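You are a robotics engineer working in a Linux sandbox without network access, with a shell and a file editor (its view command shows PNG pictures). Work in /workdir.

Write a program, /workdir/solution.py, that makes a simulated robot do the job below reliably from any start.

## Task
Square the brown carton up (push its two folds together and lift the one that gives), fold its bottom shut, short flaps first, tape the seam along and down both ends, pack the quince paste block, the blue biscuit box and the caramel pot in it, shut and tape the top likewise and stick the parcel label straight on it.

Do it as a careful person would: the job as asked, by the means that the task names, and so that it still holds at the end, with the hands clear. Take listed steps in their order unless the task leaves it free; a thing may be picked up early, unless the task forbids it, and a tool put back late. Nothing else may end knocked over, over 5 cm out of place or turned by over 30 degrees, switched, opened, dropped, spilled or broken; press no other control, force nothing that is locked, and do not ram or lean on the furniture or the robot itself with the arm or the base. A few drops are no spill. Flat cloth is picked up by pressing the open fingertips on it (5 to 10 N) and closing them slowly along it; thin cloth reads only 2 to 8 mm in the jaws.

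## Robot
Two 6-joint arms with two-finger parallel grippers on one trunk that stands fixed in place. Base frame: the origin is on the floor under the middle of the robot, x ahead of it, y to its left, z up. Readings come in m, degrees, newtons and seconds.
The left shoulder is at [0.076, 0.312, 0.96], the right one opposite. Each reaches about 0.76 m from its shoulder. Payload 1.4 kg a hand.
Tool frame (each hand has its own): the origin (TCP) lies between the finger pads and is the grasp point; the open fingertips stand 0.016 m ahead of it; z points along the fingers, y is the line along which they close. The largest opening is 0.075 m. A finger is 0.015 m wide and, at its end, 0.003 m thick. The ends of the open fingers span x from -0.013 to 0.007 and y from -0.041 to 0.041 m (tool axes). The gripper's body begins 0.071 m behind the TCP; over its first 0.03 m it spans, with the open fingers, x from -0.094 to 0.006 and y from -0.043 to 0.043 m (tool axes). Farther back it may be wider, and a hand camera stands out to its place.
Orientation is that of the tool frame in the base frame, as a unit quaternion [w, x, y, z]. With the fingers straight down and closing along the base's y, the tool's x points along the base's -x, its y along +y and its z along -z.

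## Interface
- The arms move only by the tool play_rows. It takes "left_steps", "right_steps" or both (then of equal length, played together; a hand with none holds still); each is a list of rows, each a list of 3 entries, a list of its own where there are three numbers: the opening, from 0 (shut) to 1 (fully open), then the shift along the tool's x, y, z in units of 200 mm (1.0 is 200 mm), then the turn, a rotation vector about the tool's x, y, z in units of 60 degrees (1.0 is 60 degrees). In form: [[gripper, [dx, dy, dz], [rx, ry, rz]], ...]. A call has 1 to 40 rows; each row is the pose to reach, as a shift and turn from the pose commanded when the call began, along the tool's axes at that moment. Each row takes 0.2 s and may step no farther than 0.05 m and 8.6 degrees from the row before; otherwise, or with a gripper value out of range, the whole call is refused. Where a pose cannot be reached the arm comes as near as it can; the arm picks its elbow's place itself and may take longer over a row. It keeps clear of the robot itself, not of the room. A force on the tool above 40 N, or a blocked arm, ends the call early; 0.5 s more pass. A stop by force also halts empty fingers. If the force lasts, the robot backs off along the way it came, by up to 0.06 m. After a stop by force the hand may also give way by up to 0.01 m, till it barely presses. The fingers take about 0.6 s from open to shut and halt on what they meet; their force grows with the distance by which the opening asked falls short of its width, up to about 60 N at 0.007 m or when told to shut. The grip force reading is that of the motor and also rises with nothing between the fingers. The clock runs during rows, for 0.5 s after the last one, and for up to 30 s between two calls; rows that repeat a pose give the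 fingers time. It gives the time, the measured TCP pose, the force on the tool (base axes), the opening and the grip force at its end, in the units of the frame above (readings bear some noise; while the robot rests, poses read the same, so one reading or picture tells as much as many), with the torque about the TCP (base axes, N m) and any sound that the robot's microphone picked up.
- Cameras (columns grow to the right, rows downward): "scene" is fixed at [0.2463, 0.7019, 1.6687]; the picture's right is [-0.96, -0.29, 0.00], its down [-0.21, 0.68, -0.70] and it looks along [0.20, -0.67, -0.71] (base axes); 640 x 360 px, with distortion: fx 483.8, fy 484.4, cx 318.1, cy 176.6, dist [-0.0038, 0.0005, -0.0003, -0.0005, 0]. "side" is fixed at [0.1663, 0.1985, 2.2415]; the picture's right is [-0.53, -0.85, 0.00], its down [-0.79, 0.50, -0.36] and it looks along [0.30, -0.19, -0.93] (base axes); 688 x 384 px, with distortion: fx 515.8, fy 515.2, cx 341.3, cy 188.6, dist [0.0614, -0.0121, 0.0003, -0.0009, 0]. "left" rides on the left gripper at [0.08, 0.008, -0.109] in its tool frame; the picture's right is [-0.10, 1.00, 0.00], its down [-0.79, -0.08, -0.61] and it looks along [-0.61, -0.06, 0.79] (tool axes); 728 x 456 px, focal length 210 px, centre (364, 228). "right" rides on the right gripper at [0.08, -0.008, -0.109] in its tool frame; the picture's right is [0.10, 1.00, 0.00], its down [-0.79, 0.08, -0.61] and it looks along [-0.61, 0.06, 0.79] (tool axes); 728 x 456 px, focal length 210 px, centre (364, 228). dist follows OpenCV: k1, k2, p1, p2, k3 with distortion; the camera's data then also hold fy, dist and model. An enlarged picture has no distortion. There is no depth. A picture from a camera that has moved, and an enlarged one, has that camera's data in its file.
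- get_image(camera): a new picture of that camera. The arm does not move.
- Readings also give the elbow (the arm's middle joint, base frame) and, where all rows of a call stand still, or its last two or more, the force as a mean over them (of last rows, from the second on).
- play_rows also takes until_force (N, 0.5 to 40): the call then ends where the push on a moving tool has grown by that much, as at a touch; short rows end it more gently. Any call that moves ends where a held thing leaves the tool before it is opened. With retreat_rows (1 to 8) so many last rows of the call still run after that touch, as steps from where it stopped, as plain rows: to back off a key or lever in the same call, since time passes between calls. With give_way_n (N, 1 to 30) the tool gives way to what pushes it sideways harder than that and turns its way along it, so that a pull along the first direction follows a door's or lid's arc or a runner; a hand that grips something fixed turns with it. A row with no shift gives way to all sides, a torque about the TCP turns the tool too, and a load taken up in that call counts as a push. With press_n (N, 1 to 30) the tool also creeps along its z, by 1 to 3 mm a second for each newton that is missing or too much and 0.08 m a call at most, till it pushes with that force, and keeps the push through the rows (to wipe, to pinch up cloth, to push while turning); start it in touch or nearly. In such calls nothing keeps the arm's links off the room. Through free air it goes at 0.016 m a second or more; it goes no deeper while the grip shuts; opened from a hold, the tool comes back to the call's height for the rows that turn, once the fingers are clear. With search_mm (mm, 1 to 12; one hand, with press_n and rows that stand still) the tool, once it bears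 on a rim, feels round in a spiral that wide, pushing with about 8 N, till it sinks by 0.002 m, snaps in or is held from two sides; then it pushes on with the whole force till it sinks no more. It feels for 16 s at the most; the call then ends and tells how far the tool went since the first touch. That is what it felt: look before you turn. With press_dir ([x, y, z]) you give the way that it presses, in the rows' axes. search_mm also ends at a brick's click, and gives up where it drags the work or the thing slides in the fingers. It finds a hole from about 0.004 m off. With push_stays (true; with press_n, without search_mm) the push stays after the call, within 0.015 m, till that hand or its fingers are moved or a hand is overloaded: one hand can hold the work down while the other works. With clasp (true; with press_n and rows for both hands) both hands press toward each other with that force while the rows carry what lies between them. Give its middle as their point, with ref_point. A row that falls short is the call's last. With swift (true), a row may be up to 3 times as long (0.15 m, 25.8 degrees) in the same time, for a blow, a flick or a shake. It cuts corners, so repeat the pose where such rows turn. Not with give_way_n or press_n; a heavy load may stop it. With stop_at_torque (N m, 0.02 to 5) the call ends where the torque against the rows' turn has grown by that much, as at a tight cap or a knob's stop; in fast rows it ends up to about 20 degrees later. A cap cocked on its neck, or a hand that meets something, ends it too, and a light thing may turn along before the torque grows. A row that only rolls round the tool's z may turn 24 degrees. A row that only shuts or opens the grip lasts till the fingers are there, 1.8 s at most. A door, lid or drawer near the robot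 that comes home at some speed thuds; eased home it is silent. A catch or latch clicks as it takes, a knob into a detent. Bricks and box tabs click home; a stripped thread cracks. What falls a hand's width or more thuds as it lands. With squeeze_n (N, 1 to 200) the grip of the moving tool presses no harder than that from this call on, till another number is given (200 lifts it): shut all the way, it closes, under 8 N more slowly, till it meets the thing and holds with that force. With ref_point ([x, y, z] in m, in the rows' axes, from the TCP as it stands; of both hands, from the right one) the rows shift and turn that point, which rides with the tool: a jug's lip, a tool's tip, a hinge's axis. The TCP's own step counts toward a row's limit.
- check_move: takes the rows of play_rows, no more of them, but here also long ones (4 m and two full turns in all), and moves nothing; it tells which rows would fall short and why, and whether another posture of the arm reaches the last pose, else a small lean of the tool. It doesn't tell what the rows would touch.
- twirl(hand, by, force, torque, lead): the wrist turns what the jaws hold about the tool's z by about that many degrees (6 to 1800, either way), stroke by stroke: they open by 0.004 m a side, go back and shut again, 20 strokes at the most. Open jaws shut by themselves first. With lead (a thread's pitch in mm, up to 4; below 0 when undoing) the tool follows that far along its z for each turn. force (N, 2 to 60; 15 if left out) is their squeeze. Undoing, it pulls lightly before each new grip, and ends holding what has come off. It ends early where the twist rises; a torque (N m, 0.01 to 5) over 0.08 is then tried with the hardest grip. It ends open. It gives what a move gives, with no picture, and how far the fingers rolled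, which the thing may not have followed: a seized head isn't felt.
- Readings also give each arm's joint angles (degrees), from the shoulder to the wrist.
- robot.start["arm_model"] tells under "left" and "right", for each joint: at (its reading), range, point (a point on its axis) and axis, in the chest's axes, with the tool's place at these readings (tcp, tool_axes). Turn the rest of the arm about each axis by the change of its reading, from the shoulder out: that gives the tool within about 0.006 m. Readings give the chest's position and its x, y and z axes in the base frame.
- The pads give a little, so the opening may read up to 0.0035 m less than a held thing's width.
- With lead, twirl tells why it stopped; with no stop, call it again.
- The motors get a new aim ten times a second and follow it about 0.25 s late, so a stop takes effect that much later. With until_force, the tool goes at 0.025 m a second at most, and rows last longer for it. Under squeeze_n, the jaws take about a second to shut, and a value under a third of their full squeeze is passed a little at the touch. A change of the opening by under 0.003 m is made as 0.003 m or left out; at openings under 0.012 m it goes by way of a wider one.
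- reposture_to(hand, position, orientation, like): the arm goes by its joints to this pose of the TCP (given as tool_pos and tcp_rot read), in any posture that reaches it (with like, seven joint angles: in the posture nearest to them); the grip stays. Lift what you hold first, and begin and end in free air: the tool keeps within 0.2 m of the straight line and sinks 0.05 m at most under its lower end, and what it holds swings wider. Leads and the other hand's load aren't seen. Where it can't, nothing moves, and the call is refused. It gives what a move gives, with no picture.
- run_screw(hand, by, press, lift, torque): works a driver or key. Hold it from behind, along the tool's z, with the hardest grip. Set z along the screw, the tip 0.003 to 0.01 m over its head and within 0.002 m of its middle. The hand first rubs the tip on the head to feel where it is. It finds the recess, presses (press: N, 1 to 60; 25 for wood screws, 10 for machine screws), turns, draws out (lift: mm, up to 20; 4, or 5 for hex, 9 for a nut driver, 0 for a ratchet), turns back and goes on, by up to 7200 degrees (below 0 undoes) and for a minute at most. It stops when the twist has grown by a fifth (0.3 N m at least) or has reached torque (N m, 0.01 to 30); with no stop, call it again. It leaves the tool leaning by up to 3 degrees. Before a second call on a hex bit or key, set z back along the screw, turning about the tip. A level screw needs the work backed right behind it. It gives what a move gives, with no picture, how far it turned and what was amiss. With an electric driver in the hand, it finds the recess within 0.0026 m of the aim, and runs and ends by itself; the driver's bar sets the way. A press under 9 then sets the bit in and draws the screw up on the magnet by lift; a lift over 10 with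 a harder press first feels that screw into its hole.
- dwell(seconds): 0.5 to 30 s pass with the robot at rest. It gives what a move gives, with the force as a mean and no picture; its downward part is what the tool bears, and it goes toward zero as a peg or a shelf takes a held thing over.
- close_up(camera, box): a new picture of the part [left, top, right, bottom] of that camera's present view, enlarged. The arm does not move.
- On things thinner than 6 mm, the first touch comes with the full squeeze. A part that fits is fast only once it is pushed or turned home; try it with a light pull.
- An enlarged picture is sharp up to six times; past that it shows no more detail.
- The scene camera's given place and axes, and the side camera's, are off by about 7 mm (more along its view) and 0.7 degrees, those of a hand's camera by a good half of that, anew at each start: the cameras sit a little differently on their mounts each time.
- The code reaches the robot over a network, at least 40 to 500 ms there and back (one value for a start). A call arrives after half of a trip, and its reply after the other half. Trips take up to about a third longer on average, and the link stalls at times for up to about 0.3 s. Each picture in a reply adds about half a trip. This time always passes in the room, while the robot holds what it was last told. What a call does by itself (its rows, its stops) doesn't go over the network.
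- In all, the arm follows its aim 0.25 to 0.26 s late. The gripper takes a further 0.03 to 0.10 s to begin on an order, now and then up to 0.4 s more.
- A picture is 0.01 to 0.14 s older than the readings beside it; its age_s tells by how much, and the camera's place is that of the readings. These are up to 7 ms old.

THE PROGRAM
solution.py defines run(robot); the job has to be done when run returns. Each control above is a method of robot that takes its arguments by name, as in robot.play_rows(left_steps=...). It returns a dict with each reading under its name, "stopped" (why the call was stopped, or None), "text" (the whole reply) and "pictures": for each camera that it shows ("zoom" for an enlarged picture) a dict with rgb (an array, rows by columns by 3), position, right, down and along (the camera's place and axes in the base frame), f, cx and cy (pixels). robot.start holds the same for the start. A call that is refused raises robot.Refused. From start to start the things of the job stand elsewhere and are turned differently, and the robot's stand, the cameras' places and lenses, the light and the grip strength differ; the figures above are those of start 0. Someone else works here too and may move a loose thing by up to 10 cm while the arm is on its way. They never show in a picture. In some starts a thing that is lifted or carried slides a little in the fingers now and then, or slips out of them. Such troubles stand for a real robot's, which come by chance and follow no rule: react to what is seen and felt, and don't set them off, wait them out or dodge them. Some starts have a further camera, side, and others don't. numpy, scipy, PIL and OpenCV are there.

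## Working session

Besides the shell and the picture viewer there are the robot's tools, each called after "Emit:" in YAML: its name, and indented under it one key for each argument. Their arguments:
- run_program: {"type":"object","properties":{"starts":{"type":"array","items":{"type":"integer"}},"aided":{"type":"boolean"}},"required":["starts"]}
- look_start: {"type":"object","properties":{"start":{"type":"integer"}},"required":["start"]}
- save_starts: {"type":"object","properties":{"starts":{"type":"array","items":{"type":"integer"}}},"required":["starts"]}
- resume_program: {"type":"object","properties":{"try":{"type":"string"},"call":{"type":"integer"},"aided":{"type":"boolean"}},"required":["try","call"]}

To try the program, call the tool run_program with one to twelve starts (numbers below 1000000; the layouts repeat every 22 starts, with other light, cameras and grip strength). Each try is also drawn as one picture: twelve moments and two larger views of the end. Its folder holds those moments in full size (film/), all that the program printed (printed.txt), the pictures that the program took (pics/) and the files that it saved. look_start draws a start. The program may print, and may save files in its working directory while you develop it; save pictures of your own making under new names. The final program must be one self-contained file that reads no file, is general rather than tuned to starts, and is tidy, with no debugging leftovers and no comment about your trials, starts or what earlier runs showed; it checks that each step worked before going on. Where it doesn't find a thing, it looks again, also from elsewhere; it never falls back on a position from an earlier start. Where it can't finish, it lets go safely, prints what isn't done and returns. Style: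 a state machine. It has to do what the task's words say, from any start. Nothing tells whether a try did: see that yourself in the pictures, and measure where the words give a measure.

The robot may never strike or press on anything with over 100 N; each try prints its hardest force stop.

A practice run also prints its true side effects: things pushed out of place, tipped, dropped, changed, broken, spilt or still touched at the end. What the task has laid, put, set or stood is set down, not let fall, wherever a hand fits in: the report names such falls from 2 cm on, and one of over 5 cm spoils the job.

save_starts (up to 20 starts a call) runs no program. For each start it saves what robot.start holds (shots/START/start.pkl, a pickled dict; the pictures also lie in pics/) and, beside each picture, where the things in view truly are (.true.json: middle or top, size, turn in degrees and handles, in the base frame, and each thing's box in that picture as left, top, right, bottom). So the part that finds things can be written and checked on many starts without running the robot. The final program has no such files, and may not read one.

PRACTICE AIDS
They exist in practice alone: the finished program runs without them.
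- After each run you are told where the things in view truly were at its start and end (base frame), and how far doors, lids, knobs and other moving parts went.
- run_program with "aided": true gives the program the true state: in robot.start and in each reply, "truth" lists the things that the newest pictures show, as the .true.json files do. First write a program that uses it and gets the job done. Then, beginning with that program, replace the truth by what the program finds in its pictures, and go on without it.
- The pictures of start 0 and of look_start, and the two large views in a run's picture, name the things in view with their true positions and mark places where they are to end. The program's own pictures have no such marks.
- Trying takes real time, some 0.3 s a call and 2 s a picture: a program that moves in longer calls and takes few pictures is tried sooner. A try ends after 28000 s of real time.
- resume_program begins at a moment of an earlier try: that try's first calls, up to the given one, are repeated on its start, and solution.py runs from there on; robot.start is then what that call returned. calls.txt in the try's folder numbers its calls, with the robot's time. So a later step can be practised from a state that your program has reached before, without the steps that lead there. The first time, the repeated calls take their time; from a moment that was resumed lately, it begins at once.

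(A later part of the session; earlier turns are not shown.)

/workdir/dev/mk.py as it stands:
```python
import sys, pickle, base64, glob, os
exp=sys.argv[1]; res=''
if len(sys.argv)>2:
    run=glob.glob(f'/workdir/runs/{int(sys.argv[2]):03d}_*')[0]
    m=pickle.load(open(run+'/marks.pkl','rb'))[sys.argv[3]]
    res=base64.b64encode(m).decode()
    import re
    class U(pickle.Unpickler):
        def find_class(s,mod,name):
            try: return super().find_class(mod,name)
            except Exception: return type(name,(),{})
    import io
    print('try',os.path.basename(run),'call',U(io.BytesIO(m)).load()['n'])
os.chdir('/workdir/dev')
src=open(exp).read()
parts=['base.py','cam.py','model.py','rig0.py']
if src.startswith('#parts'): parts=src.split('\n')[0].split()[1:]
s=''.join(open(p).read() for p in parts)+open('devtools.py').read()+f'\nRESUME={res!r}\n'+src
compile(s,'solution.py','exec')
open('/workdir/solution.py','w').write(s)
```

```bash
cd /workdir/src; ls -la; cat mk.py; cat a_*.py b_*.py
```

```text
total 140
drwxr-xr-x 2 agent agent  4096 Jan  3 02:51 .
drwxr-xr-x 8 agent agent  4096 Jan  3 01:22 ..
-rw-r--r-- 1 agent agent  7001 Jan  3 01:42 a_geometry.py
-rw-r--r-- 1 agent agent 11026 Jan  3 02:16 b_rig.py
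-rw-r--r-- 1 agent agent  6798 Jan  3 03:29 c_models.py
-rw-r--r-- 1 agent agent  8804 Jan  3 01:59 d_vision.py
-rw-r--r-- 1 agent agent  7682 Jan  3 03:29 devtools.py
-rw-r--r-- 1 agent agent  4526 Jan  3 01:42 e_survey.py
-rw-r--r-- 1 agent agent  4420 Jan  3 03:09 f_scene.py
-rw-r--r-- 1 agent agent  8880 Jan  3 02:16 g_goods.py
-rw-r--r-- 1 agent agent  6587 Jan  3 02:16 h_square.py
-rw-r--r-- 1 agent agent  7298 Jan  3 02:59 i_flaps.py
-rw-r--r-- 1 agent agent  7986 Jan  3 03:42 j_tape.py
-rw-r--r-- 1 agent agent   820 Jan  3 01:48 mk.py
-rw-r--r-- 1 agent agent  4158 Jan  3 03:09 off.py
-rw-r--r-- 1 agent agent   606 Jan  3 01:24 x1.py
-rw-r--r-- 1 agent agent  1357 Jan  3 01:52 x2.py
-rw-r--r-- 1 agent agent   392 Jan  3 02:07 x3.py
-rw-r--r-- 1 agent agent  1507 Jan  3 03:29 x4.py
-rw-r--r-- 1 agent agent  1683 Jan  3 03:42 x5.py
import zlib, sys, pickle, base64, glob, os, io
exp=sys.argv[1]; res=''
if len(sys.argv)>2:
    a=sys.argv[2].split(':'); run=glob.glob(f'/workdir/runs/{int(a[0]):03d}_'+('start'+a[1] if len(a)>1 else '*'))[0]
    m=pickle.load(open(run+'/marks.pkl','rb'))[sys.argv[3]]
    res=base64.b64encode(m).decode()
    class U(pickle.Unpickler):
        def find_class(s,mod,name):
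            try: return super().find_class(mod,name)
            except Exception: return type(name,(),{})
    print('try',os.path.basename(run),'call',U(io.BytesIO(zlib.decompress(m))).load()['n'])
os.chdir('/workdir/src')
s=''.join(open(p).read() for p in sorted(glob.glob('?_*.py')))
if exp!='final': s+=open('devtools.py').read()+f'\nRESUME={res!r}\n'+open(exp).read()
compile(s,'solution.py','exec')
open('/workdir/solution.py','w').write(s)
import itertools
import math
import re

import cv2
import numpy as np
from scipy.optimize import least_squares
from scipy.spatial.transform import Rotation

# ================================================================ geometry
# Lengths are in metres and angles in degrees; a pose is a 4 x 4 matrix.

X, Y, Z = np.eye(3)
HANDS = ("left", "right")


class Trouble(Exception):
    """A step did not have its effect; the state machine looks again and decides."""


def sind(a):
    return math.sin(math.radians(a))


def cosd(a):
    return math.cos(math.radians(a))


def vec(*a):
    return np.array(a, float)


def norm(v):
    return float(np.linalg.norm(v))


def unit(v):
    return np.asarray(v, float) / norm(v)


def cross(a, b):
    return vec(a[1] * b[2] - a[2] * b[1], a[2] * b[0] - a[0] * b[2], a[0] * b[1] - a[1] * b[0])


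def spin(v):
    """The rotation matrix of a rotation vector in degrees."""
    return cv2.Rodrigues(np.radians(np.asarray(v, float)))[0]


def rot(axis, degrees):
    return spin(unit(axis) * degrees)


def rotvec(R):
    return np.degrees(Rotation.from_matrix(R).as_rotvec())


def angle_between(A, B):
    return math.degrees(math.acos(min(1.0, max(-1.0, (np.sum(A[:3, :3] * B[:3, :3]) - 1) / 2))))


def pose(p=(0, 0, 0), R=None):
    T = np.eye(4)
    T[:3, 3] = p
    if R is not None:
        T[:3, :3] = R
    return T


def placed(x, y, z, yaw):
    return pose((x, y, z), rot(Z, yaw))


def inv(T):
    return pose(-T[:3, :3].T @ T[:3, 3], T[:3, :3].T)


def apply(T, p):
    return np.asarray(p, float) @ T[:3, :3].T + T[:3, 3]


def shifted(T, d):
    return pose(T[:3, 3] + d, T[:3, :3])


def turned(T, axis, degrees, about):
    R = rot(axis, degrees)
    return pose(about + R @ (T[:3, 3] - about), R @ T[:3, :3])


def blend(A, B, s):
    return pose(A[:3, 3] + s * (B[:3, 3] - A[:3, 3]), A[:3, :3] @ spin(s * rotvec(A[:3, :3].T @ B[:3, :3])))


def aim(z, x):
    """Tool axes with the fingers along z and the camera's side as near to x as can be."""
    z = unit(z)
    x = unit(x - np.dot(x, z) * z)
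    return np.column_stack([x, cross(z, x), z])


def wrap(a, period=360.0):
    return (a + period / 2) % period - period / 2


def heading(v):
    return math.degrees(math.atan2(v[1], v[0]))


def toward(degrees, pitch=0.0):
    """The direction with this heading, pitched down."""
    return vec(cosd(degrees) * cosd(pitch), sind(degrees) * cosd(pitch), -sind(pitch))


# ================================================================ arm kinematics

LIMITS = np.array([[-148, 173], [-88, 118], [25, 175], [-88, 88], [2, 178], [-118, 118]], float)
UPPER_ARM, FOREARM, WRIST_LINK = 0.264, vec(0.245, 0, 0.06), 0.074
WRIST_IN_TOOL = vec(-0.044, 0, -0.1663)
TOOL_AT_ZERO = np.column_stack([-Z, Y, X])
TIP = vec(0, 0, 0.016)
MOTOR_GIVE = np.degrees(1 / vec(80, 80, 80, 10, 10, 10))   # degrees for a newton metre, seen in the readings
GEAR_GIVE = vec(0.05, 0.05, 0.05, 0.5, 0.5, 0.5)           # the same behind the readings
HAND_MIDDLE, BORNE = vec(-0.03, 0, -0.1), vec(0, 24, 12, 9, 13, 9)


def side_of(hand):
    return 1 if hand == "left" else -1


def arm_base(hand):
    return vec(0.06, 0.3 * side_of(hand), 0.96)


def chain(hand, q):
    """A point on each joint's axis, the axes, and the tool's pose at joint angles q."""
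    s = side_of(hand)
    R = spin((0, 0, -s * q[0]))
    across = R[:, 1]
    shoulder = arm_base(hand) + 0.02 * R[:, 0]
    elbow = shoulder + R @ spin((0, q[1], 0)) @ (UPPER_ARM * Z)
    joint = elbow + R @ spin((0, q[1] + q[2] - 90, 0)) @ FOREARM
    R = R @ spin((0, q[1] + q[2] + q[3] - 90, 0))
    wrist, swing = joint + WRIST_LINK * R[:, 0], s * R[:, 2]
    R = R @ spin((0, 0, s * (q[4] - 90))) @ spin((-s * q[5], 0, 0)) @ TOOL_AT_ZERO
    points = np.array([arm_base(hand), shoulder, elbow, joint, wrist, wrist])
    axes = np.array([-s * Z, across, across, across, swing, -s * R[:, 2]])
    return points, axes, pose(wrist - R @ WRIST_IN_TOOL, R)


def forward(hand, q):
    return chain(hand, q)[2]


def levers(hand, q, point):
    """How a point of the tool moves for a radian of each joint; one row a joint."""
    points, axes, T = chain(hand, q)
    return np.cross(axes, apply(T, point) - points)


def inverse(hand, T):
    """Joint angles for a tool pose; beyond the arm's length the elbow's angle falls below its limit."""
    s = side_of(hand)
    w = apply(T, WRIST_IN_TOOL) - arm_base(hand)
    yaw = heading(w)
    M = spin((0, 0, -yaw)) @ T[:3, :3] @ TOOL_AT_ZERO.T
    pitch = math.atan2(-M[2, 0], M[0, 0])
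    swing = math.asin(max(-1.0, min(1.0, M[1, 0])))
    roll = math.atan2(-M[1, 2], M[1, 1])
    r = math.hypot(w[0], w[1]) - 0.02 - WRIST_LINK * math.cos(pitch)
    h = w[2] + WRIST_LINK * math.sin(pitch)
    fore = norm(FOREARM)
    stretch = (r * r + h * h - UPPER_ARM ** 2 - fore ** 2) / (2 * UPPER_ARM * fore)
    bend = math.acos(max(-1.0, min(1.0, stretch)))
    q2 = math.atan2(r, h) - math.atan2(fore * math.sin(bend), UPPER_ARM + fore * math.cos(bend))
    q3 = bend + math.atan2(FOREARM[2], FOREARM[0])
    q = np.degrees([0, q2, q3, pitch - q2 - q3 + math.pi / 2, s * swing + math.pi / 2, -s * roll])
    q[0], q[3] = -s * yaw, wrap(q[3])
    q[2] -= 100 * max(0.0, stretch - 1)
    return q


def sag(hand, q):
    """How far the arm's weight turns the joints beyond their readings."""
    return -GEAR_GIVE * BORNE * levers(hand, q, HAND_MIDDLE)[:, 2]


def at_point(p, R, point=TIP):
    """The tool pose with these axes that has its given point at p."""
    return pose(np.asarray(p, float) - R @ point, R)


# ================================================================ pictures


class View:
    """A picture with its camera's place; maps between pixels and the base frame."""

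    def __init__(self, picture, camera):
        self.camera, self.joints, self.colours = camera, None, None
        self.rgb = np.ascontiguousarray(picture["rgb"])
        axes = np.column_stack([picture["right"], picture["down"], picture["along"]])
        self.T = self.seat = pose(picture["position"], Rotation.from_matrix(axes).as_matrix())
        self.f = vec(picture["f"], picture.get("fy", picture["f"]))
        self.c = vec(picture["cx"], picture["cy"]) - 0.5
        if picture.get("dist") is not None:
            K = np.array([[self.f[0], 0, self.c[0]], [0, self.f[1], self.c[1]], [0, 0, 1]])
            self.rgb = cv2.undistort(self.rgb, K, np.asarray(picture["dist"], float))

    def project(self, p):
        q = (np.asarray(p, float) - self.T[:3, 3]) @ self.T[:3, :3]
        return q[..., :2] / np.maximum(q[..., 2:], 1e-3) * self.f + self.c

    def bearing(self, uv):
        """Unit rays in the camera's own axes."""
        n = (np.asarray(uv, float) - self.c) / self.f
        n = np.concatenate([n, np.ones(n.shape[:-1] + (1,))], -1)
        return n / np.linalg.norm(n, axis=-1, keepdims=True)

    def on_level(self, uv, z):
        d = self.bearing(uv) @ self.T[:3, :3].T
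        return self.T[:3, 3] + d * ((z - self.T[2, 3]) / d[..., 2:])


# ================================================================ moving the arms


class Rig:
    """Both arms, moved by the poses that the hands truly have in the base frame."""

    def __init__(self, robot):
        self.robot, self.now, self.heard = robot, {}, []
        self.note(robot.start)
        self.cameras = list(robot.start["pictures"])
        self.offset = {h: np.zeros(6) for h in HANDS}           # true joint angles less their readings
        self.shift = {h: np.zeros(3) for h in HANDS}            # true places of the arms' feet less the given ones
        self.mount = {c: np.eye(4) for c in self.cameras}       # corrections of the cameras' places
        self.sent = {h: self.read_pose(h) for h in HANDS}       # the commanded pose, as the robot has it
        self.cmd = dict(self.sent)                              # the same, as a true pose
        self.width = {h: min(0.075, self.opening(h)) for h in HANDS}
        self.load = {h: None for h in HANDS}
        self.astray = set(HANDS)
        self.table_tone = {}

    # ---- readings

    def note(self, reply):
        self.now.update({k: v for k, v in reply.items() if k != "pictures"})
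        self.heard += re.findall(r"rip|snap|thud", " ".join(re.findall(r"heard.*", reply["text"])))
        return reply

    def joints(self, hand):
        return np.delete(self.now[hand + "_joint angles"], 2)

    def opening(self, hand):
        return self.now[hand + "_opening"]

    def read_pose(self, hand):
        return pose(self.now[hand + "_tool_pos"], forward(hand, self.joints(hand))[:3, :3])

    def true_pose(self, hand, q):
        return shifted(forward(hand, q + self.offset[hand] + sag(hand, q)), self.shift[hand])

    def tool(self, hand):
        """Where the hand truly is."""
        q = self.joints(hand)
        strain = np.clip(inverse(hand, self.sent[hand]) - q, -30, 30)
        return self.true_pose(hand, q - strain * GEAR_GIVE / MOTOR_GIVE)

    # ---- from true poses to commands

    def motors(self, hand, T):
        q = inverse(hand, shifted(T, -self.shift[hand]))
        return q - self.offset[hand] - sag(hand, q)

    def room(self, hand, T):
        """Degrees left to the nearest joint limit."""
        q = self.motors(hand, T)
        return float(np.minimum(q - LIMITS[:, 0], LIMITS[:, 1] - q).min())

    def eased(self, hand, T, point=TIP, margin=3.0):
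        """The reachable pose that has the point where T has it and is turned least from T."""
        if self.room(hand, T) >= margin:
            return T
        low, high, goal = LIMITS[:, 0] + margin, LIMITS[:, 1] - margin, apply(T, point) - self.shift[hand]
        start = np.clip(self.motors(hand, T), low + 0.1, high - 0.1)
        error = self.offset[hand] + sag(hand, start)

        def misfit(q):
            S = forward(hand, q + error)
            return np.r_[3000 * (apply(S, point) - goal), 40 * (S - T)[:3, :3].ravel()]
        return self.true_pose(hand, least_squares(misfit, start, bounds=(low, high), xtol=1e-4, ftol=1e-5).x)

    def order(self, hand, T, force=None, point=TIP, margin=3.0):
        """The command that makes the soft arm rest at T, bearing its load, while its point pushes with this force."""
        T = self.eased(hand, T, point, margin)
        loads = [l for l in (self.load[hand], None if force is None else (force, point)) if l is not None]
        if not loads:
            return T
        q = self.motors(hand, T)
        q = q + (MOTOR_GIVE + GEAR_GIVE) * sum(levers(hand, q + self.offset[hand], p) @ f for f, p in loads)
        return self.true_pose(hand, np.clip(q, LIMITS[:, 0] + 1, LIMITS[:, 1] - 1))

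    def command(self, hand, T):
        return forward(hand, self.motors(hand, self.eased(hand, T, margin=0.5)))

    # ---- moves

    def play(self, paths, widths=None, carrying=False, **options):
        """Plays a list of poses for each hand, one a row; returns why it was stopped, or None."""
        count = max(len(p) for p in paths.values())
        plan = []
        for i in range(count):
            row = {}
            for h, path in paths.items():
                T = path[min(i, len(path) - 1)]
                w = (widths or {}).get(h, self.width[h])
                row[h] = (T, self.command(h, T), w if np.isscalar(w) else w[min(i, len(w) - 1)])
            plan.append(row)
        while plan:
            plan = self.within_steps(plan)
            part = plan[:40]
            rows = {h + "_steps": [self.row(h, *row[h][1:]) for row in part] for h in paths}
            reply = self.note(self.robot.play_rows(**rows, **options))
            stop = reply["stopped"]
            short = [h for h in paths if any(k.startswith(h + " hand out of reach") for k in reply)]
            last = re.search(r"(?:stopped in|arm can:) row (\d+)", reply["text"])
            done = min(int(last.group(1)), len(part)) if last else len(part)
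            for h in paths:
                self.cmd[h], self.sent[h], self.width[h] = part[done - 1][h]
                if stop or h in short:
                    self.sent[h] = self.read_pose(h)
                    self.cmd[h] = self.true_pose(h, self.joints(h))
                    self.astray.add(h)
            if short:
                return "out of reach"
            if stop and "left the tool" not in reply["text"]:
                return stop
            if stop and carrying:
                return "slipped"
            plan = plan[done - 1 if stop and last else done:]
        return None

    def within_steps(self, plan):
        """Adds rows where a step would be too long."""
        at, out = {h: (self.cmd[h], self.sent[h]) for h in plan[0]}, []
        for row in plan:
            n = self.steps({h: at[h][1] for h in row}, {h: row[h][1] for h in row}, 0.049, 8.4)
            out += [{h: (blend(at[h][0], T, k / n), blend(at[h][1], S, k / n), w) for h, (T, S, w) in row.items()} for k in range(1, n)]
            out.append(row)
            at = row
        return out

    def row(self, hand, S, width):
        D = inv(self.sent[hand]) @ S
        return [float(np.clip(width / 0.075, 0, 1)), (D[:3, 3] / 0.2).tolist(), (rotvec(D[:3, :3]) / 60).tolist()]

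    @staticmethod
    def steps(at, to, step, turn):
        return max(1, math.ceil(max(max(norm(to[h][:3, 3] - at[h][:3, 3]) / step, angle_between(at[h], to[h]) / turn) for h in to)))

    def go(self, *stages, step=0.03, turn=7.0, widths=None, **options):
        """Moves in straight lines through stages, each {hand: pose}, with "width": {hand: w} to work the jaws along."""
        hands = [h for h in HANDS if any(h in stage for stage in stages)]
        at, width = {h: self.cmd[h] for h in hands}, {h: (widths or {}).get(h, self.width[h]) for h in hands}
        paths, jaws = {h: [] for h in hands}, {h: [] for h in hands}
        for stage in stages:
            to = {h: stage.get(h, at[h]) for h in hands}
            n = self.steps(at, to, step, turn)
            for h in hands:
                w = stage.get("width", {}).get(h, width[h])
                paths[h] += [blend(at[h], to[h], k / n) for k in range(1, n + 1)]
                jaws[h] += list(np.linspace(width[h], w, n + 1)[1:])
                width[h] = w
            at = to
        return self.play(paths, jaws, **options)

    def move(self, hand, *poses, width=None, **options):
        return self.go(*({hand: T} for T in poses), widths=None if width is None else {hand: width}, **options)

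    def swing(self, hand, targets, step=0.04, turn=7.5):
        """Rows that go by the joints from the commanded pose through the targets."""
        path, a = [], self.motors(hand, self.cmd[hand])
        for B in targets:
            b, share = self.motors(hand, self.eased(hand, B, margin=0.5)), np.linspace(0, 1, 21)
            fine = [self.true_pose(hand, a + (b - a) * s) for s in share]
            cost = np.cumsum([0] + [max(norm(P[:3, 3] - Q[:3, 3]) / step, angle_between(P, Q) / turn) for P, Q in zip(fine, fine[1:])])
            marks = np.linspace(0, cost[-1], max(1, math.ceil(cost[-1])) + 1)[1:]
            path += [self.true_pose(hand, a + (b - a) * s) for s in np.interp(marks, cost, share)]
            a = b
        return path

    def travel(self, widths=None, carrying=False, **ways):
        """Moves the named hands through free air, by their joints, to a pose or through a list of them."""
        for h in self.astray & set(ways):
            self.sync(h)
        return self.play({h: self.swing(h, w if isinstance(w, list) else [w]) for h, w in ways.items()}, widths, carrying)

    def sync(self, hand):
        """An absolute move to where the hand is meant to be, after which the commanded pose is known again."""
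        q = np.clip(self.motors(hand, self.cmd[hand]), LIMITS[:, 0] + 2, LIMITS[:, 1] - 2)
        S = forward(hand, q)
        x, y, z, w = Rotation.from_matrix(S[:3, :3]).as_quat()
        try:
            self.note(self.robot.reposture_to(hand=hand, position=S[:3, 3].tolist(), orientation=[w, x, y, z], like=np.insert(q, 2, 0).tolist()))
        except self.robot.Refused:
            return
        self.sent[hand], self.cmd[hand] = S, self.true_pose(hand, q)
        self.astray.discard(hand)

    def settle(self, point=TIP, within=0.002, **goals):
        """Adds to the command what the joints' friction has left undone."""
        for _ in range(3):
            off = {h: apply(T, point) - apply(self.tool(h), point) for h, T in goals.items()}
            stage = {h: shifted(self.cmd[h], d) for h, d in off.items() if within < norm(d) < 0.025}
            if not stage:
                break
            self.go(stage)

    def jaws(self, squeeze=None, rows=2, **widths):
        return self.play({h: [self.cmd[h]] * rows for h in widths}, widths, **({"squeeze_n": squeeze} if squeeze else {}))

    def wait(self, seconds):
        self.note(self.robot.dwell(seconds=seconds))

    # ---- pictures

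    def view(self, reply, camera, name):
        view = View(reply["pictures"][name], camera)
        if camera in HANDS:
            view.joints = self.joints(camera)
            view.seat = inv(forward(camera, view.joints)) @ view.T
        view.T = (self.tool(camera) if camera in HANDS else np.eye(4)) @ self.mount[camera] @ view.seat
        view.colours, self.table_tone[camera] = colours_of(view, self.table_tone.get(camera) if name == "zoom" else None)
        return view

    def look(self, camera):
        return self.view(self.note(self.robot.get_image(camera=camera)), camera, camera)

    def zoom(self, whole, point, radius):
        """An enlarged picture of the part of a view that shows a ball."""
        height, width = whole.colours.shape
        half = min(0.5, radius / norm(point - whole.T[:3, 3]) * whole.f[1] / height) * vec(width, height)
        middle = np.clip(whole.project(point), half, vec(width, height) - half)
        reply = self.robot.close_up(camera=whole.camera, box=[*(middle - half).tolist(), *(middle + half).tolist()])
        return self.view(self.note(reply), whole.camera, "zoom")
```

```bash
cd /workdir/src; cat c_*.py d_*.py e_*.py f_*.py
```

```text
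# ================================================================ the things

TABLE = 0.74
OTHER, TOP, CARDBOARD, WHITE, DARK, RED, BLUE, AMBER, UNSEEN = range(9)   # colours; TOP is the table's


def on_table(x):
    return placed(x[0], x[1], TABLE, x[2])


def prism(outline, low, high):
    return np.array([(x, y, z) for z in (low, high) for x, y in outline])


def oblong(length, width, x=0.0, y=0.0):
    return [(x + a * length / 2, y + b * width / 2) for a, b in ((1, 1), (-1, 1), (-1, -1), (1, -1))]


def disc(radius, x=0.0, y=0.0):
    return [(x + radius * cosd(a), y + radius * sind(a)) for a in range(0, 360, 18)]


class Kind:
    """What a thing looks like: convex bodies over its place on the table, its colours, and the one that tells it."""

    def __init__(self, bodies, colours, telling, period, around=(TOP,)):
        self.bodies, self.colours, self.telling, self.period, self.around = bodies, colours, telling, period, around
        self.size = np.ptp(np.concatenate(bodies), axis=0)

    def at(self, T):
        return [apply(T, body) for body in self.bodies], self.colours, self.around


QUINCE, BISCUITS, POT, GUN, LABEL, FLAT = "quince paste block", "biscuit box", "caramel pot", "tape gun", "label", "flat carton"
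GOODS = (QUINCE, BISCUITS, POT)
KINDS = {
    QUINCE: Kind([prism(oblong(0.099, 0.051), 0.001, 0.035)], (RED, WHITE, CARDBOARD), RED, 180),
    BISCUITS: Kind([prism(oblong(0.110, 0.050), 0, 0.042)], (BLUE, WHITE), BLUE, 180),
    POT: Kind([prism(disc(0.0262), 0, 0.048)], (WHITE, AMBER, CARDBOARD, RED, OTHER), WHITE, 10),
    GUN: Kind([prism(oblong(0.125, 0.022, -0.091, -0.017), 0.014, 0.044), prism(disc(0.055, 0.0325, 0.0075), 0.004, 0.054)], (RED, AMBER), RED, 360),
    LABEL: Kind([prism(oblong(0.114, 0.076), 0.0748, 0.075)], (WHITE,), WHITE, 180, (TOP, DARK)),
}

# The carton's frame lies in the middle of the squared tube: x from bottom to top, y from the right wall
# to the left one, z from the front wall, which lies on the table at first, to the back wall.

LONG, SHORT, HIGH, CARD = 0.21, 0.14, 0.101, 0.0035
FLAP, SLOT = 0.071, 0.004
WALLS = ("front", "left", "back", "right")
FLAPS = [(wall, end) for end in ("bottom", "top") for wall in WALLS]
BOX_CORNERS = np.array(list(itertools.product((-0.5, 0.5), repeat=3)))


def wall_frame(wall, square=90.0):
    """Middle of a wall's inner face, its direction round the tube, its outward normal and its length."""
    up, foot = vec(0, -cosd(square), sind(square)), vec(0, 0, -SHORT / 2)
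    if wall in ("front", "back"):
        return (foot, Y, -Z, LONG) if wall == "front" else (foot + SHORT * up, Y, Z, LONG)
    s = 1 if wall == "left" else -1
    return foot + s * LONG / 2 * Y + SHORT / 2 * up, up, s * vec(0, sind(square), cosd(square)), SHORT


def flap_frame(wall, end, angle, square=90.0):
    """Middle of a flap's hinge, the hinge's direction, the way to its edge, its outer normal and its width."""
    middle, along, out, length = wall_frame(wall, square)
    axis = X if end == "top" else -X
    hinge = middle + out * CARD / 2 + axis * (HIGH / 2 - (0 if length == LONG else 0.004))
    c, s = cosd(angle), sind(angle)
    return hinge, along, c * axis - s * out, c * out + s * axis, length - 2 * SLOT


def panels(T, square, flaps):
    """The corners of the four walls and the eight flaps."""
    boards = []
    for wall in WALLS:
        middle, along, out, length = wall_frame(wall, square)
        boards.append(middle + out * CARD / 2 + BOX_CORNERS @ [length * along, (HIGH - (0 if length == LONG else 0.008)) * X, CARD * out])
    for wall, end in FLAPS:
        hinge, along, way, normal, width = flap_frame(wall, end, flaps.get((wall, end), 0.0), square)
        boards.append(hinge + way * FLAP / 2 + BOX_CORNERS @ [width * along, FLAP * way, CARD * normal])
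    return list(apply(T, np.array(boards)))


FLAT_TO_TUBE = pose((0, SHORT / 2, SHORT / 2 + CARD))
KINDS[FLAT] = Kind(panels(FLAT_TO_TUBE, 2.0, {}), (CARDBOARD,), CARDBOARD, 180)


def lying(x):
    """The boards of the tube that lies at (x, y, yaw) with its corner at an angle."""
    return panels(on_table(x) @ FLAT_TO_TUBE, x[3], {})


def rim_frame(x, legs):
    """The middle of the standing carton's rim, with x along the seam; with legs it stands on open flaps."""
    return placed(x[0], x[1], TABLE + HIGH + (FLAP if legs else CARD / 2), x[2])


def standing(x, legs):
    """The boards of the carton that stands at (x, y, heading), then its corner's angle and its four upper flaps'."""
    tube = pose((cosd(x[3]) * SHORT / 2, 0, -HIGH / 2), np.column_stack([Z, X, Y]))
    flaps = {(wall, "top"): angle for wall, angle in zip(WALLS, x[4:])}
    flaps.update({(wall, "bottom"): 0.0 if legs else 90.0 for wall in WALLS})
    return panels(rim_frame(x, legs) @ tube, x[3], flaps)


# The gun's own frame lies in the middle of the roller: x from the handle to the roller, y toward the blade.

ROLLER = 0.012
GUN_ON_TABLE = pose((0.1415, -0.0505, 0.029))
GUN_GRIP = pose((-0.2, 0.0335, 0), aim(rot(Y, -28) @ -Z, -X))
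HANDLE_END = np.array([vec(-0.274, 0.0325, 0) + np.multiply(corner, vec(0.0185, 0.006, 0.013) + 0.0054 * unit(way))
                       for corner in itertools.product((-1, 1), repeat=3) for way in itertools.product((0, 1), repeat=3) if any(way)])


def gun_at(x, z, rise):
    """The gun upright over the seam, in the rim frame; its handle rises from the way to the near end."""
    handle = sind(rise) * Z - cosd(rise) * X
    return pose((x, 0, z), np.column_stack([-handle, cross(Y, handle), -Y]))



# ---- clearances


def hand_balls(width):
    """The gripper and its camera as balls (x, y, z, radius) in the tool frame."""
    balls = []
    for z in (0.013, 0.005, -0.006, -0.02, -0.038, -0.06):
        depth = (TIP[2] - z) / 0.087
        r = 0.002 + 0.009 * depth
        for x in np.linspace(0.006 - r, r - 0.011 - 0.081 * depth, 2 + int(4 * depth)):
            balls += [(x, s * (width / 2 + r), z, r) for s in (-1, 1)]
    balls += [(x, y, -0.087, 0.017) for x in np.linspace(-0.08, -0.008, 4) for y in (-0.03, 0, 0.03)]
    balls += [(x, 0, -0.12, 0.007) for x in np.linspace(0, 0.06, 5)]
    return np.array(balls + [(-0.044, 0, -0.125, 0.034), (-0.044, 0, -0.166, 0.04), (0.08, 0, -0.112, 0.016)])


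OPEN_HAND, SHUT_HAND = hand_balls(0.075), hand_balls(0.0)


def block(T, middle, size):
    """An obstacle: the map into its own frame and its half sizes."""
    return inv(T @ pose(middle)), vec(*size) / 2


def clearance(T, balls, blocks):
    """The least gap between the balls of a thing at T and the blocks."""
    gaps = [1.0]
    for into, half in blocks:
        d = np.abs(apply(into @ T, balls[:, :3])) - half
        gaps.append((np.linalg.norm(np.maximum(d, 0), axis=1) + np.minimum(d.max(1), 0) - balls[:, 3]).min())
    return min(gaps)

# ================================================================ seeing


def colours_of(view, table=None):
    """Names the colour of each pixel, judged against the table's; returns that too."""
    log = np.log(cv2.GaussianBlur(view.rgb.astype(np.float32), (0, 0), 0.7) + 6)
    tone = np.dstack([log[..., 0] - log[..., 2], log[..., 0] - log[..., 1], log.mean(2)])
    lit = tone[::3, ::3][tone[::3, ::3, 2] > 3.6]
    if table is None and len(lit):
        table = np.median(lit[lit[:, 0] < np.percentile(lit[:, 0], 4) + 0.12], axis=0)
    warm, red, light = np.moveaxis(tone - table, 2, 0)
    bare = np.float32((np.abs(warm) < 0.1) & (light > -1.1))[::4, ::4]
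    shade = cv2.GaussianBlur(bare * light[::4, ::4], (0, 0), 8) / (cv2.GaussianBlur(bare, (0, 0), 8) + 0.02)
    shade = np.minimum(cv2.resize(shade, light.shape[::-1]), 0)
    colours = np.select(
        [red > 0.5 + 0.28 * warm, (warm > 1.12) & (red < 0.5 * warm), (warm > 0.56) & (red < 0.51 * warm), warm > 0.56,
         warm < -0.2, (warm > 0.12) & (light > 0.08 + 1.2 * shade), warm < 0.12 - 0.17 * np.clip(light, -0.7, 0)],
        [RED, AMBER, CARDBOARD, OTHER, BLUE, WHITE, TOP], DARK).astype(np.uint8)
    colours[light < -1.25] = DARK
    return colours, table


def colour_at(view, uv):
    uv = np.asarray(uv, np.float32)
    return cv2.remap(view.colours, uv[..., 0], uv[..., 1], cv2.INTER_NEAREST, borderValue=UNSEEN)


def among(found, colours):
    table = np.zeros(UNSEEN + 1, bool)
    table[list(colours)] = True
    return table[found]


def outline(view, T, bodies, spacing=5.0):
    """Points on the bodies' common outline as (corner, corner, share between them), their pixels and outward normals."""
    corners = np.concatenate(bodies)
    local = apply(inv(T), corners)
    if local[:, 2].min() < 0.015:
        return None
    uv = local[:, :2] / local[:, 2:] * view.f + view.c
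    height, width = view.colours.shape
    cover, edges, first = np.zeros((height, width), np.uint8), [], 0
    for body in bodies:
        hull = first + cv2.convexHull(uv[first:first + len(body)].astype(np.float32), returnPoints=False).ravel()
        cv2.fillConvexPoly(cover, np.int32(np.clip(uv[hull], -2e4, 2e4) * 8), 1, shift=3)
        edges.append(np.column_stack([hull, np.roll(hull, -1)]))
        first += len(body)
    edges = np.concatenate(edges)
    run = uv[edges[:, 1]] - uv[edges[:, 0]]
    length = np.linalg.norm(run, axis=1) + 1e-9
    count = np.minimum(np.round(length / spacing), 80).astype(int)
    which = np.repeat(np.arange(len(edges)), count)
    share = (np.arange(len(which)) - np.repeat(np.cumsum(count) - count, count) + 0.5) / count[which]
    a, b = edges[which].T
    points = local[a] + share[:, None] * (local[b] - local[a])
    at, normal = points[:, :2] / points[:, 2:] * view.f + view.c, (run[:, ::-1] * (1, -1) / length[:, None])[which]
    beside = np.int32(np.round(at + 2.5 * normal))
    free = (beside > 3).all(1) & (beside < (width - 4, height - 4)).all(1)
    free[free] = cover[beside[free, 1], beside[free, 0]] == 0
    return (a[free], b[free], share[free], at[free], normal[free]) if free.any() else None


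def edge_near(view, at, normal, radius, inner, outer):
    """How far along each normal the colour changes from inner to outer (nan if it doesn't), and where it speaks against an edge."""
    reach = np.arange(-radius - 3, radius + 4)
    line = (at[:, None] + reach[:, None] * normal[:, None]).astype(np.float32)
    found = colour_at(view, line)
    inside, outside = among(found, inner), among(found, outer)
    tone = cv2.remap(view.rgb, line[..., 0], line[..., 1], cv2.INTER_LINEAR).astype(np.float32)
    change = np.linalg.norm(tone[:, 2:] - tone[:, :-2], axis=2)
    gate = (inside[:, :-6] | inside[:, 1:-5]) & (outside[:, 6:] | outside[:, 5:-1])
    best = np.argmax(gate * change[:, 2:-2] / (1 + np.abs(reach[3:-3]) / radius), axis=1)
    rows = np.arange(len(at))
    before, peak, after = (change[rows, best + k] for k in (1, 2, 3))
    shift = best - radius + np.clip((after - before) / np.maximum(2 * (2 * peak - before - after), 1e-3), -1, 1)
    middle = radius + 3
    against = (found[:, middle - 3] == TOP) & (found[:, middle + 3] == TOP) | inside[:, middle - 3] & inside[:, middle + 3]
    return np.where(gate[rows, best], shift, np.nan), against


def fit(views, model, start, spread, radii=(12, 6, 3, 3), places=None, likely=None):
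    """The parameters that lay the model's outlines on the pictures' edges.

    model(x) lists things as (bodies, own colours, colours around); places(x), if given, the cameras' poses.
    Also returns, for each thing, how many outline points agree with the pictures and how many speak against them."""
    x, spread = np.array(start, float), np.asarray(spread, float)
    places = places or (lambda x: [view.T for view in views])
    f, c = np.array([view.f for view in views]), np.array([view.c for view in views])
    for radius in radii:
        marks, first, things, cameras = [], 0, model(x), places(x)
        votes = np.zeros((len(things), 2))
        for k, (bodies, inner, outer) in enumerate(things):
            for i, view in enumerate(views):
                points = outline(view, cameras[i], bodies)
                if points:
                    a, b, share, at, normal = points
                    shift, against = edge_near(view, at, normal, radius, inner, outer)
                    agree = np.abs(shift) < 2
                    votes[k] += agree.sum(), (against & ~agree).sum()
                    marks.append(np.column_stack([a + first, b + first, np.full(len(a), i), share, at + shift[:, None] * normal, normal]))
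            first += sum(map(len, bodies))
        marks = np.concatenate(marks or [np.zeros((0, 8))])
        marks = marks[~np.isnan(marks[:, 4])]
        if len(marks) < 8:
            break
        a, b, i = marks[:, :3].astype(int).T

        def misfit(x):
            corners, T = np.concatenate([body for thing in model(x) for body in thing[0]]), np.array(places(x))[i]
            local = np.einsum("nji,nj->ni", T[:, :3, :3], corners[a] + marks[:, 3:4] * (corners[b] - corners[a]) - T[:, :3, 3])
            return ((local[:, :2] / local[:, 2:] * f[i] + c[i] - marks[:, 4:6]) * marks[:, 6:]).sum(1)

        off = misfit(x)
        slope = np.column_stack([(misfit(x + 0.01 * spread * e) - off) / 0.01 for e in np.eye(len(x))])
        step, hold = np.zeros(len(x)), 2.0 * radius
        for scale in np.geomspace(radius, radius / 5, 8):
            weight = 1 / (1 + ((off + slope @ step) / scale) ** 2)
            step = np.linalg.solve(slope.T * weight @ slope + hold * np.eye(len(x)), -slope.T @ (weight * off) - hold * (x - (start if likely is None else likely)) / spread)
        x = x + step * spread
    return x, votes


# ---- top views

CELL = 0.004
GRID = np.dstack(np.meshgrid(np.arange(0.2, 1.0, CELL), np.arange(-0.9, 0.62, CELL), indexing="ij"))


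def top_view(views, z):
    """For each colour, the share of the views that show it at each cell of a level; hands in the way don't count."""
    points = np.dstack([GRID, np.full(GRID.shape[:2], z)])
    counts = np.zeros((UNSEEN + 1,) + GRID.shape[:2], np.float32)
    for view in views:
        found = colour_at(view, view.project(points))
        counts += found == np.arange(UNSEEN + 1)[:, None, None]
    return counts / (counts[:UNSEEN].sum(0) - 0.7 * counts[DARK] + 0.3)


def stamp(kind, yaw, grown=0):
    half = int(np.abs(np.concatenate(kind.bodies)[:, :2]).max() * 1.3 / CELL) + 8
    mask = np.zeros((2 * half + 1, 2 * half + 1), np.uint8)
    for body in kind.bodies:
        cv2.fillConvexPoly(mask, cv2.convexHull(np.int32(((body @ rot(Z, yaw).T)[:, 1::-1] / CELL + half) * 8)), 1, shift=3)
    return cv2.dilate(mask, np.ones((2 * grown + 1,) * 2, np.uint8)).astype(np.float32)


def candidates(views, kind, count=3):
    """The likeliest places of a thing on the table, as (x, y, yaw)."""
    high = np.concatenate(kind.bodies)[:, 2].max()
    low, top = top_view(views, TABLE + max(0.008, high - 0.036)), top_view(views, TABLE + high - 0.003)
    own = top[list(kind.colours)].sum(0)
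    inside = own + low[kind.telling] + top[WHITE] * (WHITE in kind.colours)
    scores, yaws = [], np.arange(0, kind.period, 10.0) - kind.period // 20 * 10
    for yaw in yaws:
        core = stamp(kind, yaw)
        ring = stamp(kind, yaw, 5) - stamp(kind, yaw, 2)
        scores.append(cv2.filter2D(inside, -1, core / core.sum()) - 1.5 * cv2.filter2D(own, -1, ring / ring.sum()))
    turn, score, found = np.argmax(scores, axis=0), np.max(scores, axis=0), []
    for _ in range(count):
        cell = np.unravel_index(np.argmax(score), score.shape)
        found.append(vec(*GRID[cell], yaws[turn[cell]]))
        score[np.linalg.norm(GRID - GRID[cell], axis=2) < 0.04] = -9
    return found

def agreement(votes):
    return votes[0] / (votes[0] + votes[1] + 12.0)


def refine(views, name, guess, radii=(12, 6, 3, 3)):
    """A thing's place near a guess, and how well the pictures agree with it."""
    kind = KINDS[name]
    x, votes = fit(views, lambda x: [kind.at(on_table(x))], guess, (0.02, 0.02, 15 if kind.period > 10 else 1e-3), radii)
    return x, agreement(votes[0]), votes[0][0]


def find(views, name, taken=()):
    """A thing's place as (x, y, yaw), or None."""
    tries = [refine(views, name, guess) for guess in candidates(views, KINDS[name], 4)]
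    tries = [t for t in tries if all(norm(t[0][:2] - other[:2]) > 0.04 for other in taken)]
    x, share, _ = max(tries, key=lambda t: t[1], default=(None, 0, 0))
    return x if share > 0.6 else None


# ================================================================ calibration
# The joints stand some degrees off their readings. Things of known size, seen from several
# postures, fit all pictures only with the right offsets, which gives these and the cameras' true places.

POSTURES = np.array([(-3, -12, 104, 57, 81, -15), (29, -7, 110, 59, 90, -56), (40, -12, 134, 26, 128, 45), (14, 38, 63, 64, 89, -20),
                     (9, 27, 62, 55, 72, 35), (-13, 40, 48, 70, 55, -35), (-30, -2, 110, 60, 52, 20), (-3, -8, 89, 51, 68, -75),
                     (7, -28, 102, 61, 80, -5), (25, 5, 80, 62, 105, 70)], float)


class Calibration:
    """Fits the joints' offsets, the arms' feet and the cameras' mounts to a set of views."""

    def __init__(self, views):
        self.views = views
        self.cameras = sorted({view.camera for view in views})
        self.sagged = [None if view.joints is None else view.joints + sag(view.camera, view.joints) for view in views]
        self.seat = {view.camera: view.seat for view in views}
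        self.spread = np.concatenate([vec(0.7, 0.5, 0.6, 3, 2.5, 2.5)] * 2 + [vec(15, 8, 6, 15, 8, 6)] +
                                     [vec(2, 2, 3.5, 0.25, 0.25, 0.25) * (1 if c in HANDS else 1.7) for c in self.cameras])
        self.x = np.zeros(len(self.spread))

    def unpack(self, x):
        x = x[:len(self.spread)].reshape(-1, 6)
        mount = {c: self.seat[c] @ pose(d[:3] / 1000, spin(d[3:])) @ inv(self.seat[c]) for c, d in zip(self.cameras, x[3:])}
        return dict(zip(HANDS, x[:2])), dict(zip(HANDS, x[2].reshape(2, 3) / 1000)), mount

    def places(self, x):
        offset, shift, mount = self.unpack(x)
        return [(np.eye(4) if q is None else shifted(forward(v.camera, q + offset[v.camera]), shift[v.camera])) @ mount[v.camera] @ v.seat
                for v, q in zip(self.views, self.sagged)]

    def improve(self, things, radii):
        """Refits everything to the things, {name: place}; returns their new places and the agreement."""
        n = len(self.spread)

        def model(x):
            return [KINDS[name].at(on_table(p)) for name, p in zip(things, x[n:].reshape(-1, 3))]
        spread = np.concatenate([self.spread] + [(0.05, 0.05, 10 if KINDS[name].period > 10 else 1e-3) for name in things])
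        x, votes = fit(self.views, model, np.concatenate([self.x, *things.values()]), spread, radii, self.places, np.r_[np.zeros(n), np.ravel(list(things.values()))])
        self.x = x[:n]
        for view, T in zip(self.views, self.places(x)):
            view.T = T
        return dict(zip(things, x[n:].reshape(-1, 3))), agreement(votes.sum(0))



def calibrate(rig, postures):
    """Looks round from the postures and corrects the rig; returns the views and the places of the things in them."""
    views = []
    for i, q in enumerate(postures):
        rig.travel({h: 0 for h in HANDS}, **{h: rig.true_pose(h, q) for h in HANDS})
        views += [rig.look(camera) for camera in rig.cameras if camera in HANDS or i % 6 == 0]
    for guess in candidates([view for view in views if view.joints is None], KINDS[FLAT]):
        calibration = Calibration(views)
        places, share = calibration.improve({FLAT: guess}, (40, 30, 20, 10, 5, 3))
        if share > 0.7:
            break
    else:
        raise Trouble("the flat carton is not to be seen")
    for name in (LABEL, GUN, BISCUITS, QUINCE, POT):
        place = find(views, name, places.values())
        if place is not None:
            places[name] = place
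    places, _ = calibration.improve(places, (6, 3, 3))
    rig.offset, rig.shift, rig.mount = calibration.unpack(calibration.x)
    rig.cmd = {h: rig.true_pose(h, inverse(h, rig.sent[h])) for h in HANDS}
    return views, places


# ================================================================ what is known of the table

HOME = {"left": vec(-8, -20, 109, 57, 63, -14), "right": vec(-24, -24, 104, 63, 58, -30)}
UPRIGHT, FLARED = (0, 0, 0, 0), (0, -34, 0, -34)


class Scene:
    """The places of the things and the carton's state, as last seen."""

    def __init__(self, rig):
        self.rig, self.places, self.overview, self.edges = rig, {}, None, None
        self.tube = None                      # the lying carton: x, y, yaw, corner
        self.box, self.legs = None, True      # the standing one: x, y, heading, corner, four flaps

    def survey(self, postures):
        views, self.places = calibrate(self.rig, postures)
        self.overview = next(view for view in views if view.camera == "scene")
        flat = self.places.pop(FLAT)
        self.tube = vec(flat[0], flat[1], wrap(flat[2], 180), 2.0)
        bare = cv2.morphologyEx(np.uint8(top_view(views, TABLE)[TOP] > 0.5), cv2.MORPH_OPEN, np.ones((5, 5)))
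        _, parts, sizes, _ = cv2.connectedComponentsWithStats(bare)
        cells = GRID[parts == 1 + np.argmax(sizes[1:, cv2.CC_STAT_AREA])]
        self.edges = cv2.convexHull(cells.astype(np.float32))

    def support(self, point):
        """How far a point lies inside the table's edge."""
        return cv2.pointPolygonTest(self.edges, (float(point[0]), float(point[1])), True)

    def home(self, *hands):
        self.rig.travel(**{h: self.rig.true_pose(h, HOME[h]) for h in hands or HANDS})

    def views(self, point, radius, hands=HANDS):
        return [self.rig.zoom(self.overview, point, radius)] + [self.rig.look(h) for h in hands]

    # ---- loose things

    def see(self, name, views):
        """Updates a thing's place from the views; tells whether it was found."""
        others = [place for other, place in self.places.items() if other != name]
        place, share = refine(views, name, self.places[name])[:2] if name in self.places else (None, 0)
        if share < 0.55:
            place = find(views, name, others)
        if place is not None:
            self.places[name] = place
        return place is not None

    def seek(self, name):
        """Looks for a thing with all cameras, from one posture after another."""
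        self.home()
        views = []
        for q in [None, *POSTURES[[6, 0, 3, 5, 4]]]:
            if q is not None:
                self.rig.travel(**{h: self.rig.true_pose(h, q) for h in HANDS})
            views += [self.rig.look(camera) for camera in self.rig.cameras]
            if self.see(name, views):
                return self.home()
        self.home()
        raise Trouble(f"the {name} is not to be seen")

    def obstacles(self, but=None):
        blocks = []
        for name, place in self.places.items():
            T, corners = on_table(place), np.concatenate(KINDS[name].bodies)
            if name == LABEL:
                T = on_table((*place[:2], wrap(place[2], 180)))
                blocks.append(block(T, (0.026, 0, 0.037), (0.122, 0.12, 0.075)))
            if name != but:
                blocks.append(block(T, (corners.min(0) + corners.max(0)) / 2, KINDS[name].size))
        return blocks

    # ---- the carton

    def see_tube(self, expected, spread=(0.02, 0.02, 8, 10), hands=HANDS):
        views = self.views(apply(on_table(expected), (0, 0, 0.05)), 0.22, hands)
        self.tube, votes = fit(views, lambda x: [(lying(x), (CARDBOARD,), (TOP,))], expected, spread, (30, 15, 8, 4, 3))
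        return agreement(votes[0])

    def see_box(self, expected, hands=HANDS):
        views = self.views(rim_frame(expected, self.legs)[:3, 3] - 0.04 * Z, 0.19, hands)
        self.box, votes = fit(views, lambda x: [(standing(x, self.legs), (CARDBOARD,), (TOP, WHITE))], expected,
                              (0.02, 0.02, 8, 3, 8, 8, 8, 8), (30, 15, 8, 4, 3))
        return agreement(votes[0])

    def confirm_box(self, hands):
        """Makes sure, while these hands are on their way to it, that the carton stands where it was seen."""
        known = self.box
        share = self.see_box(known, hands)
        seen, self.box = self.box, known
        print('   confirm', fm((seen - known)[:3] * (1000, 1000, 1)), '%.2f' % share)
        if norm((seen - known)[:2]) > 0.012 or abs(seen[2] - known[2]) > 6:
            raise Trouble("the carton has moved")

    def rim(self):
        return rim_frame(self.box, self.legs)
```

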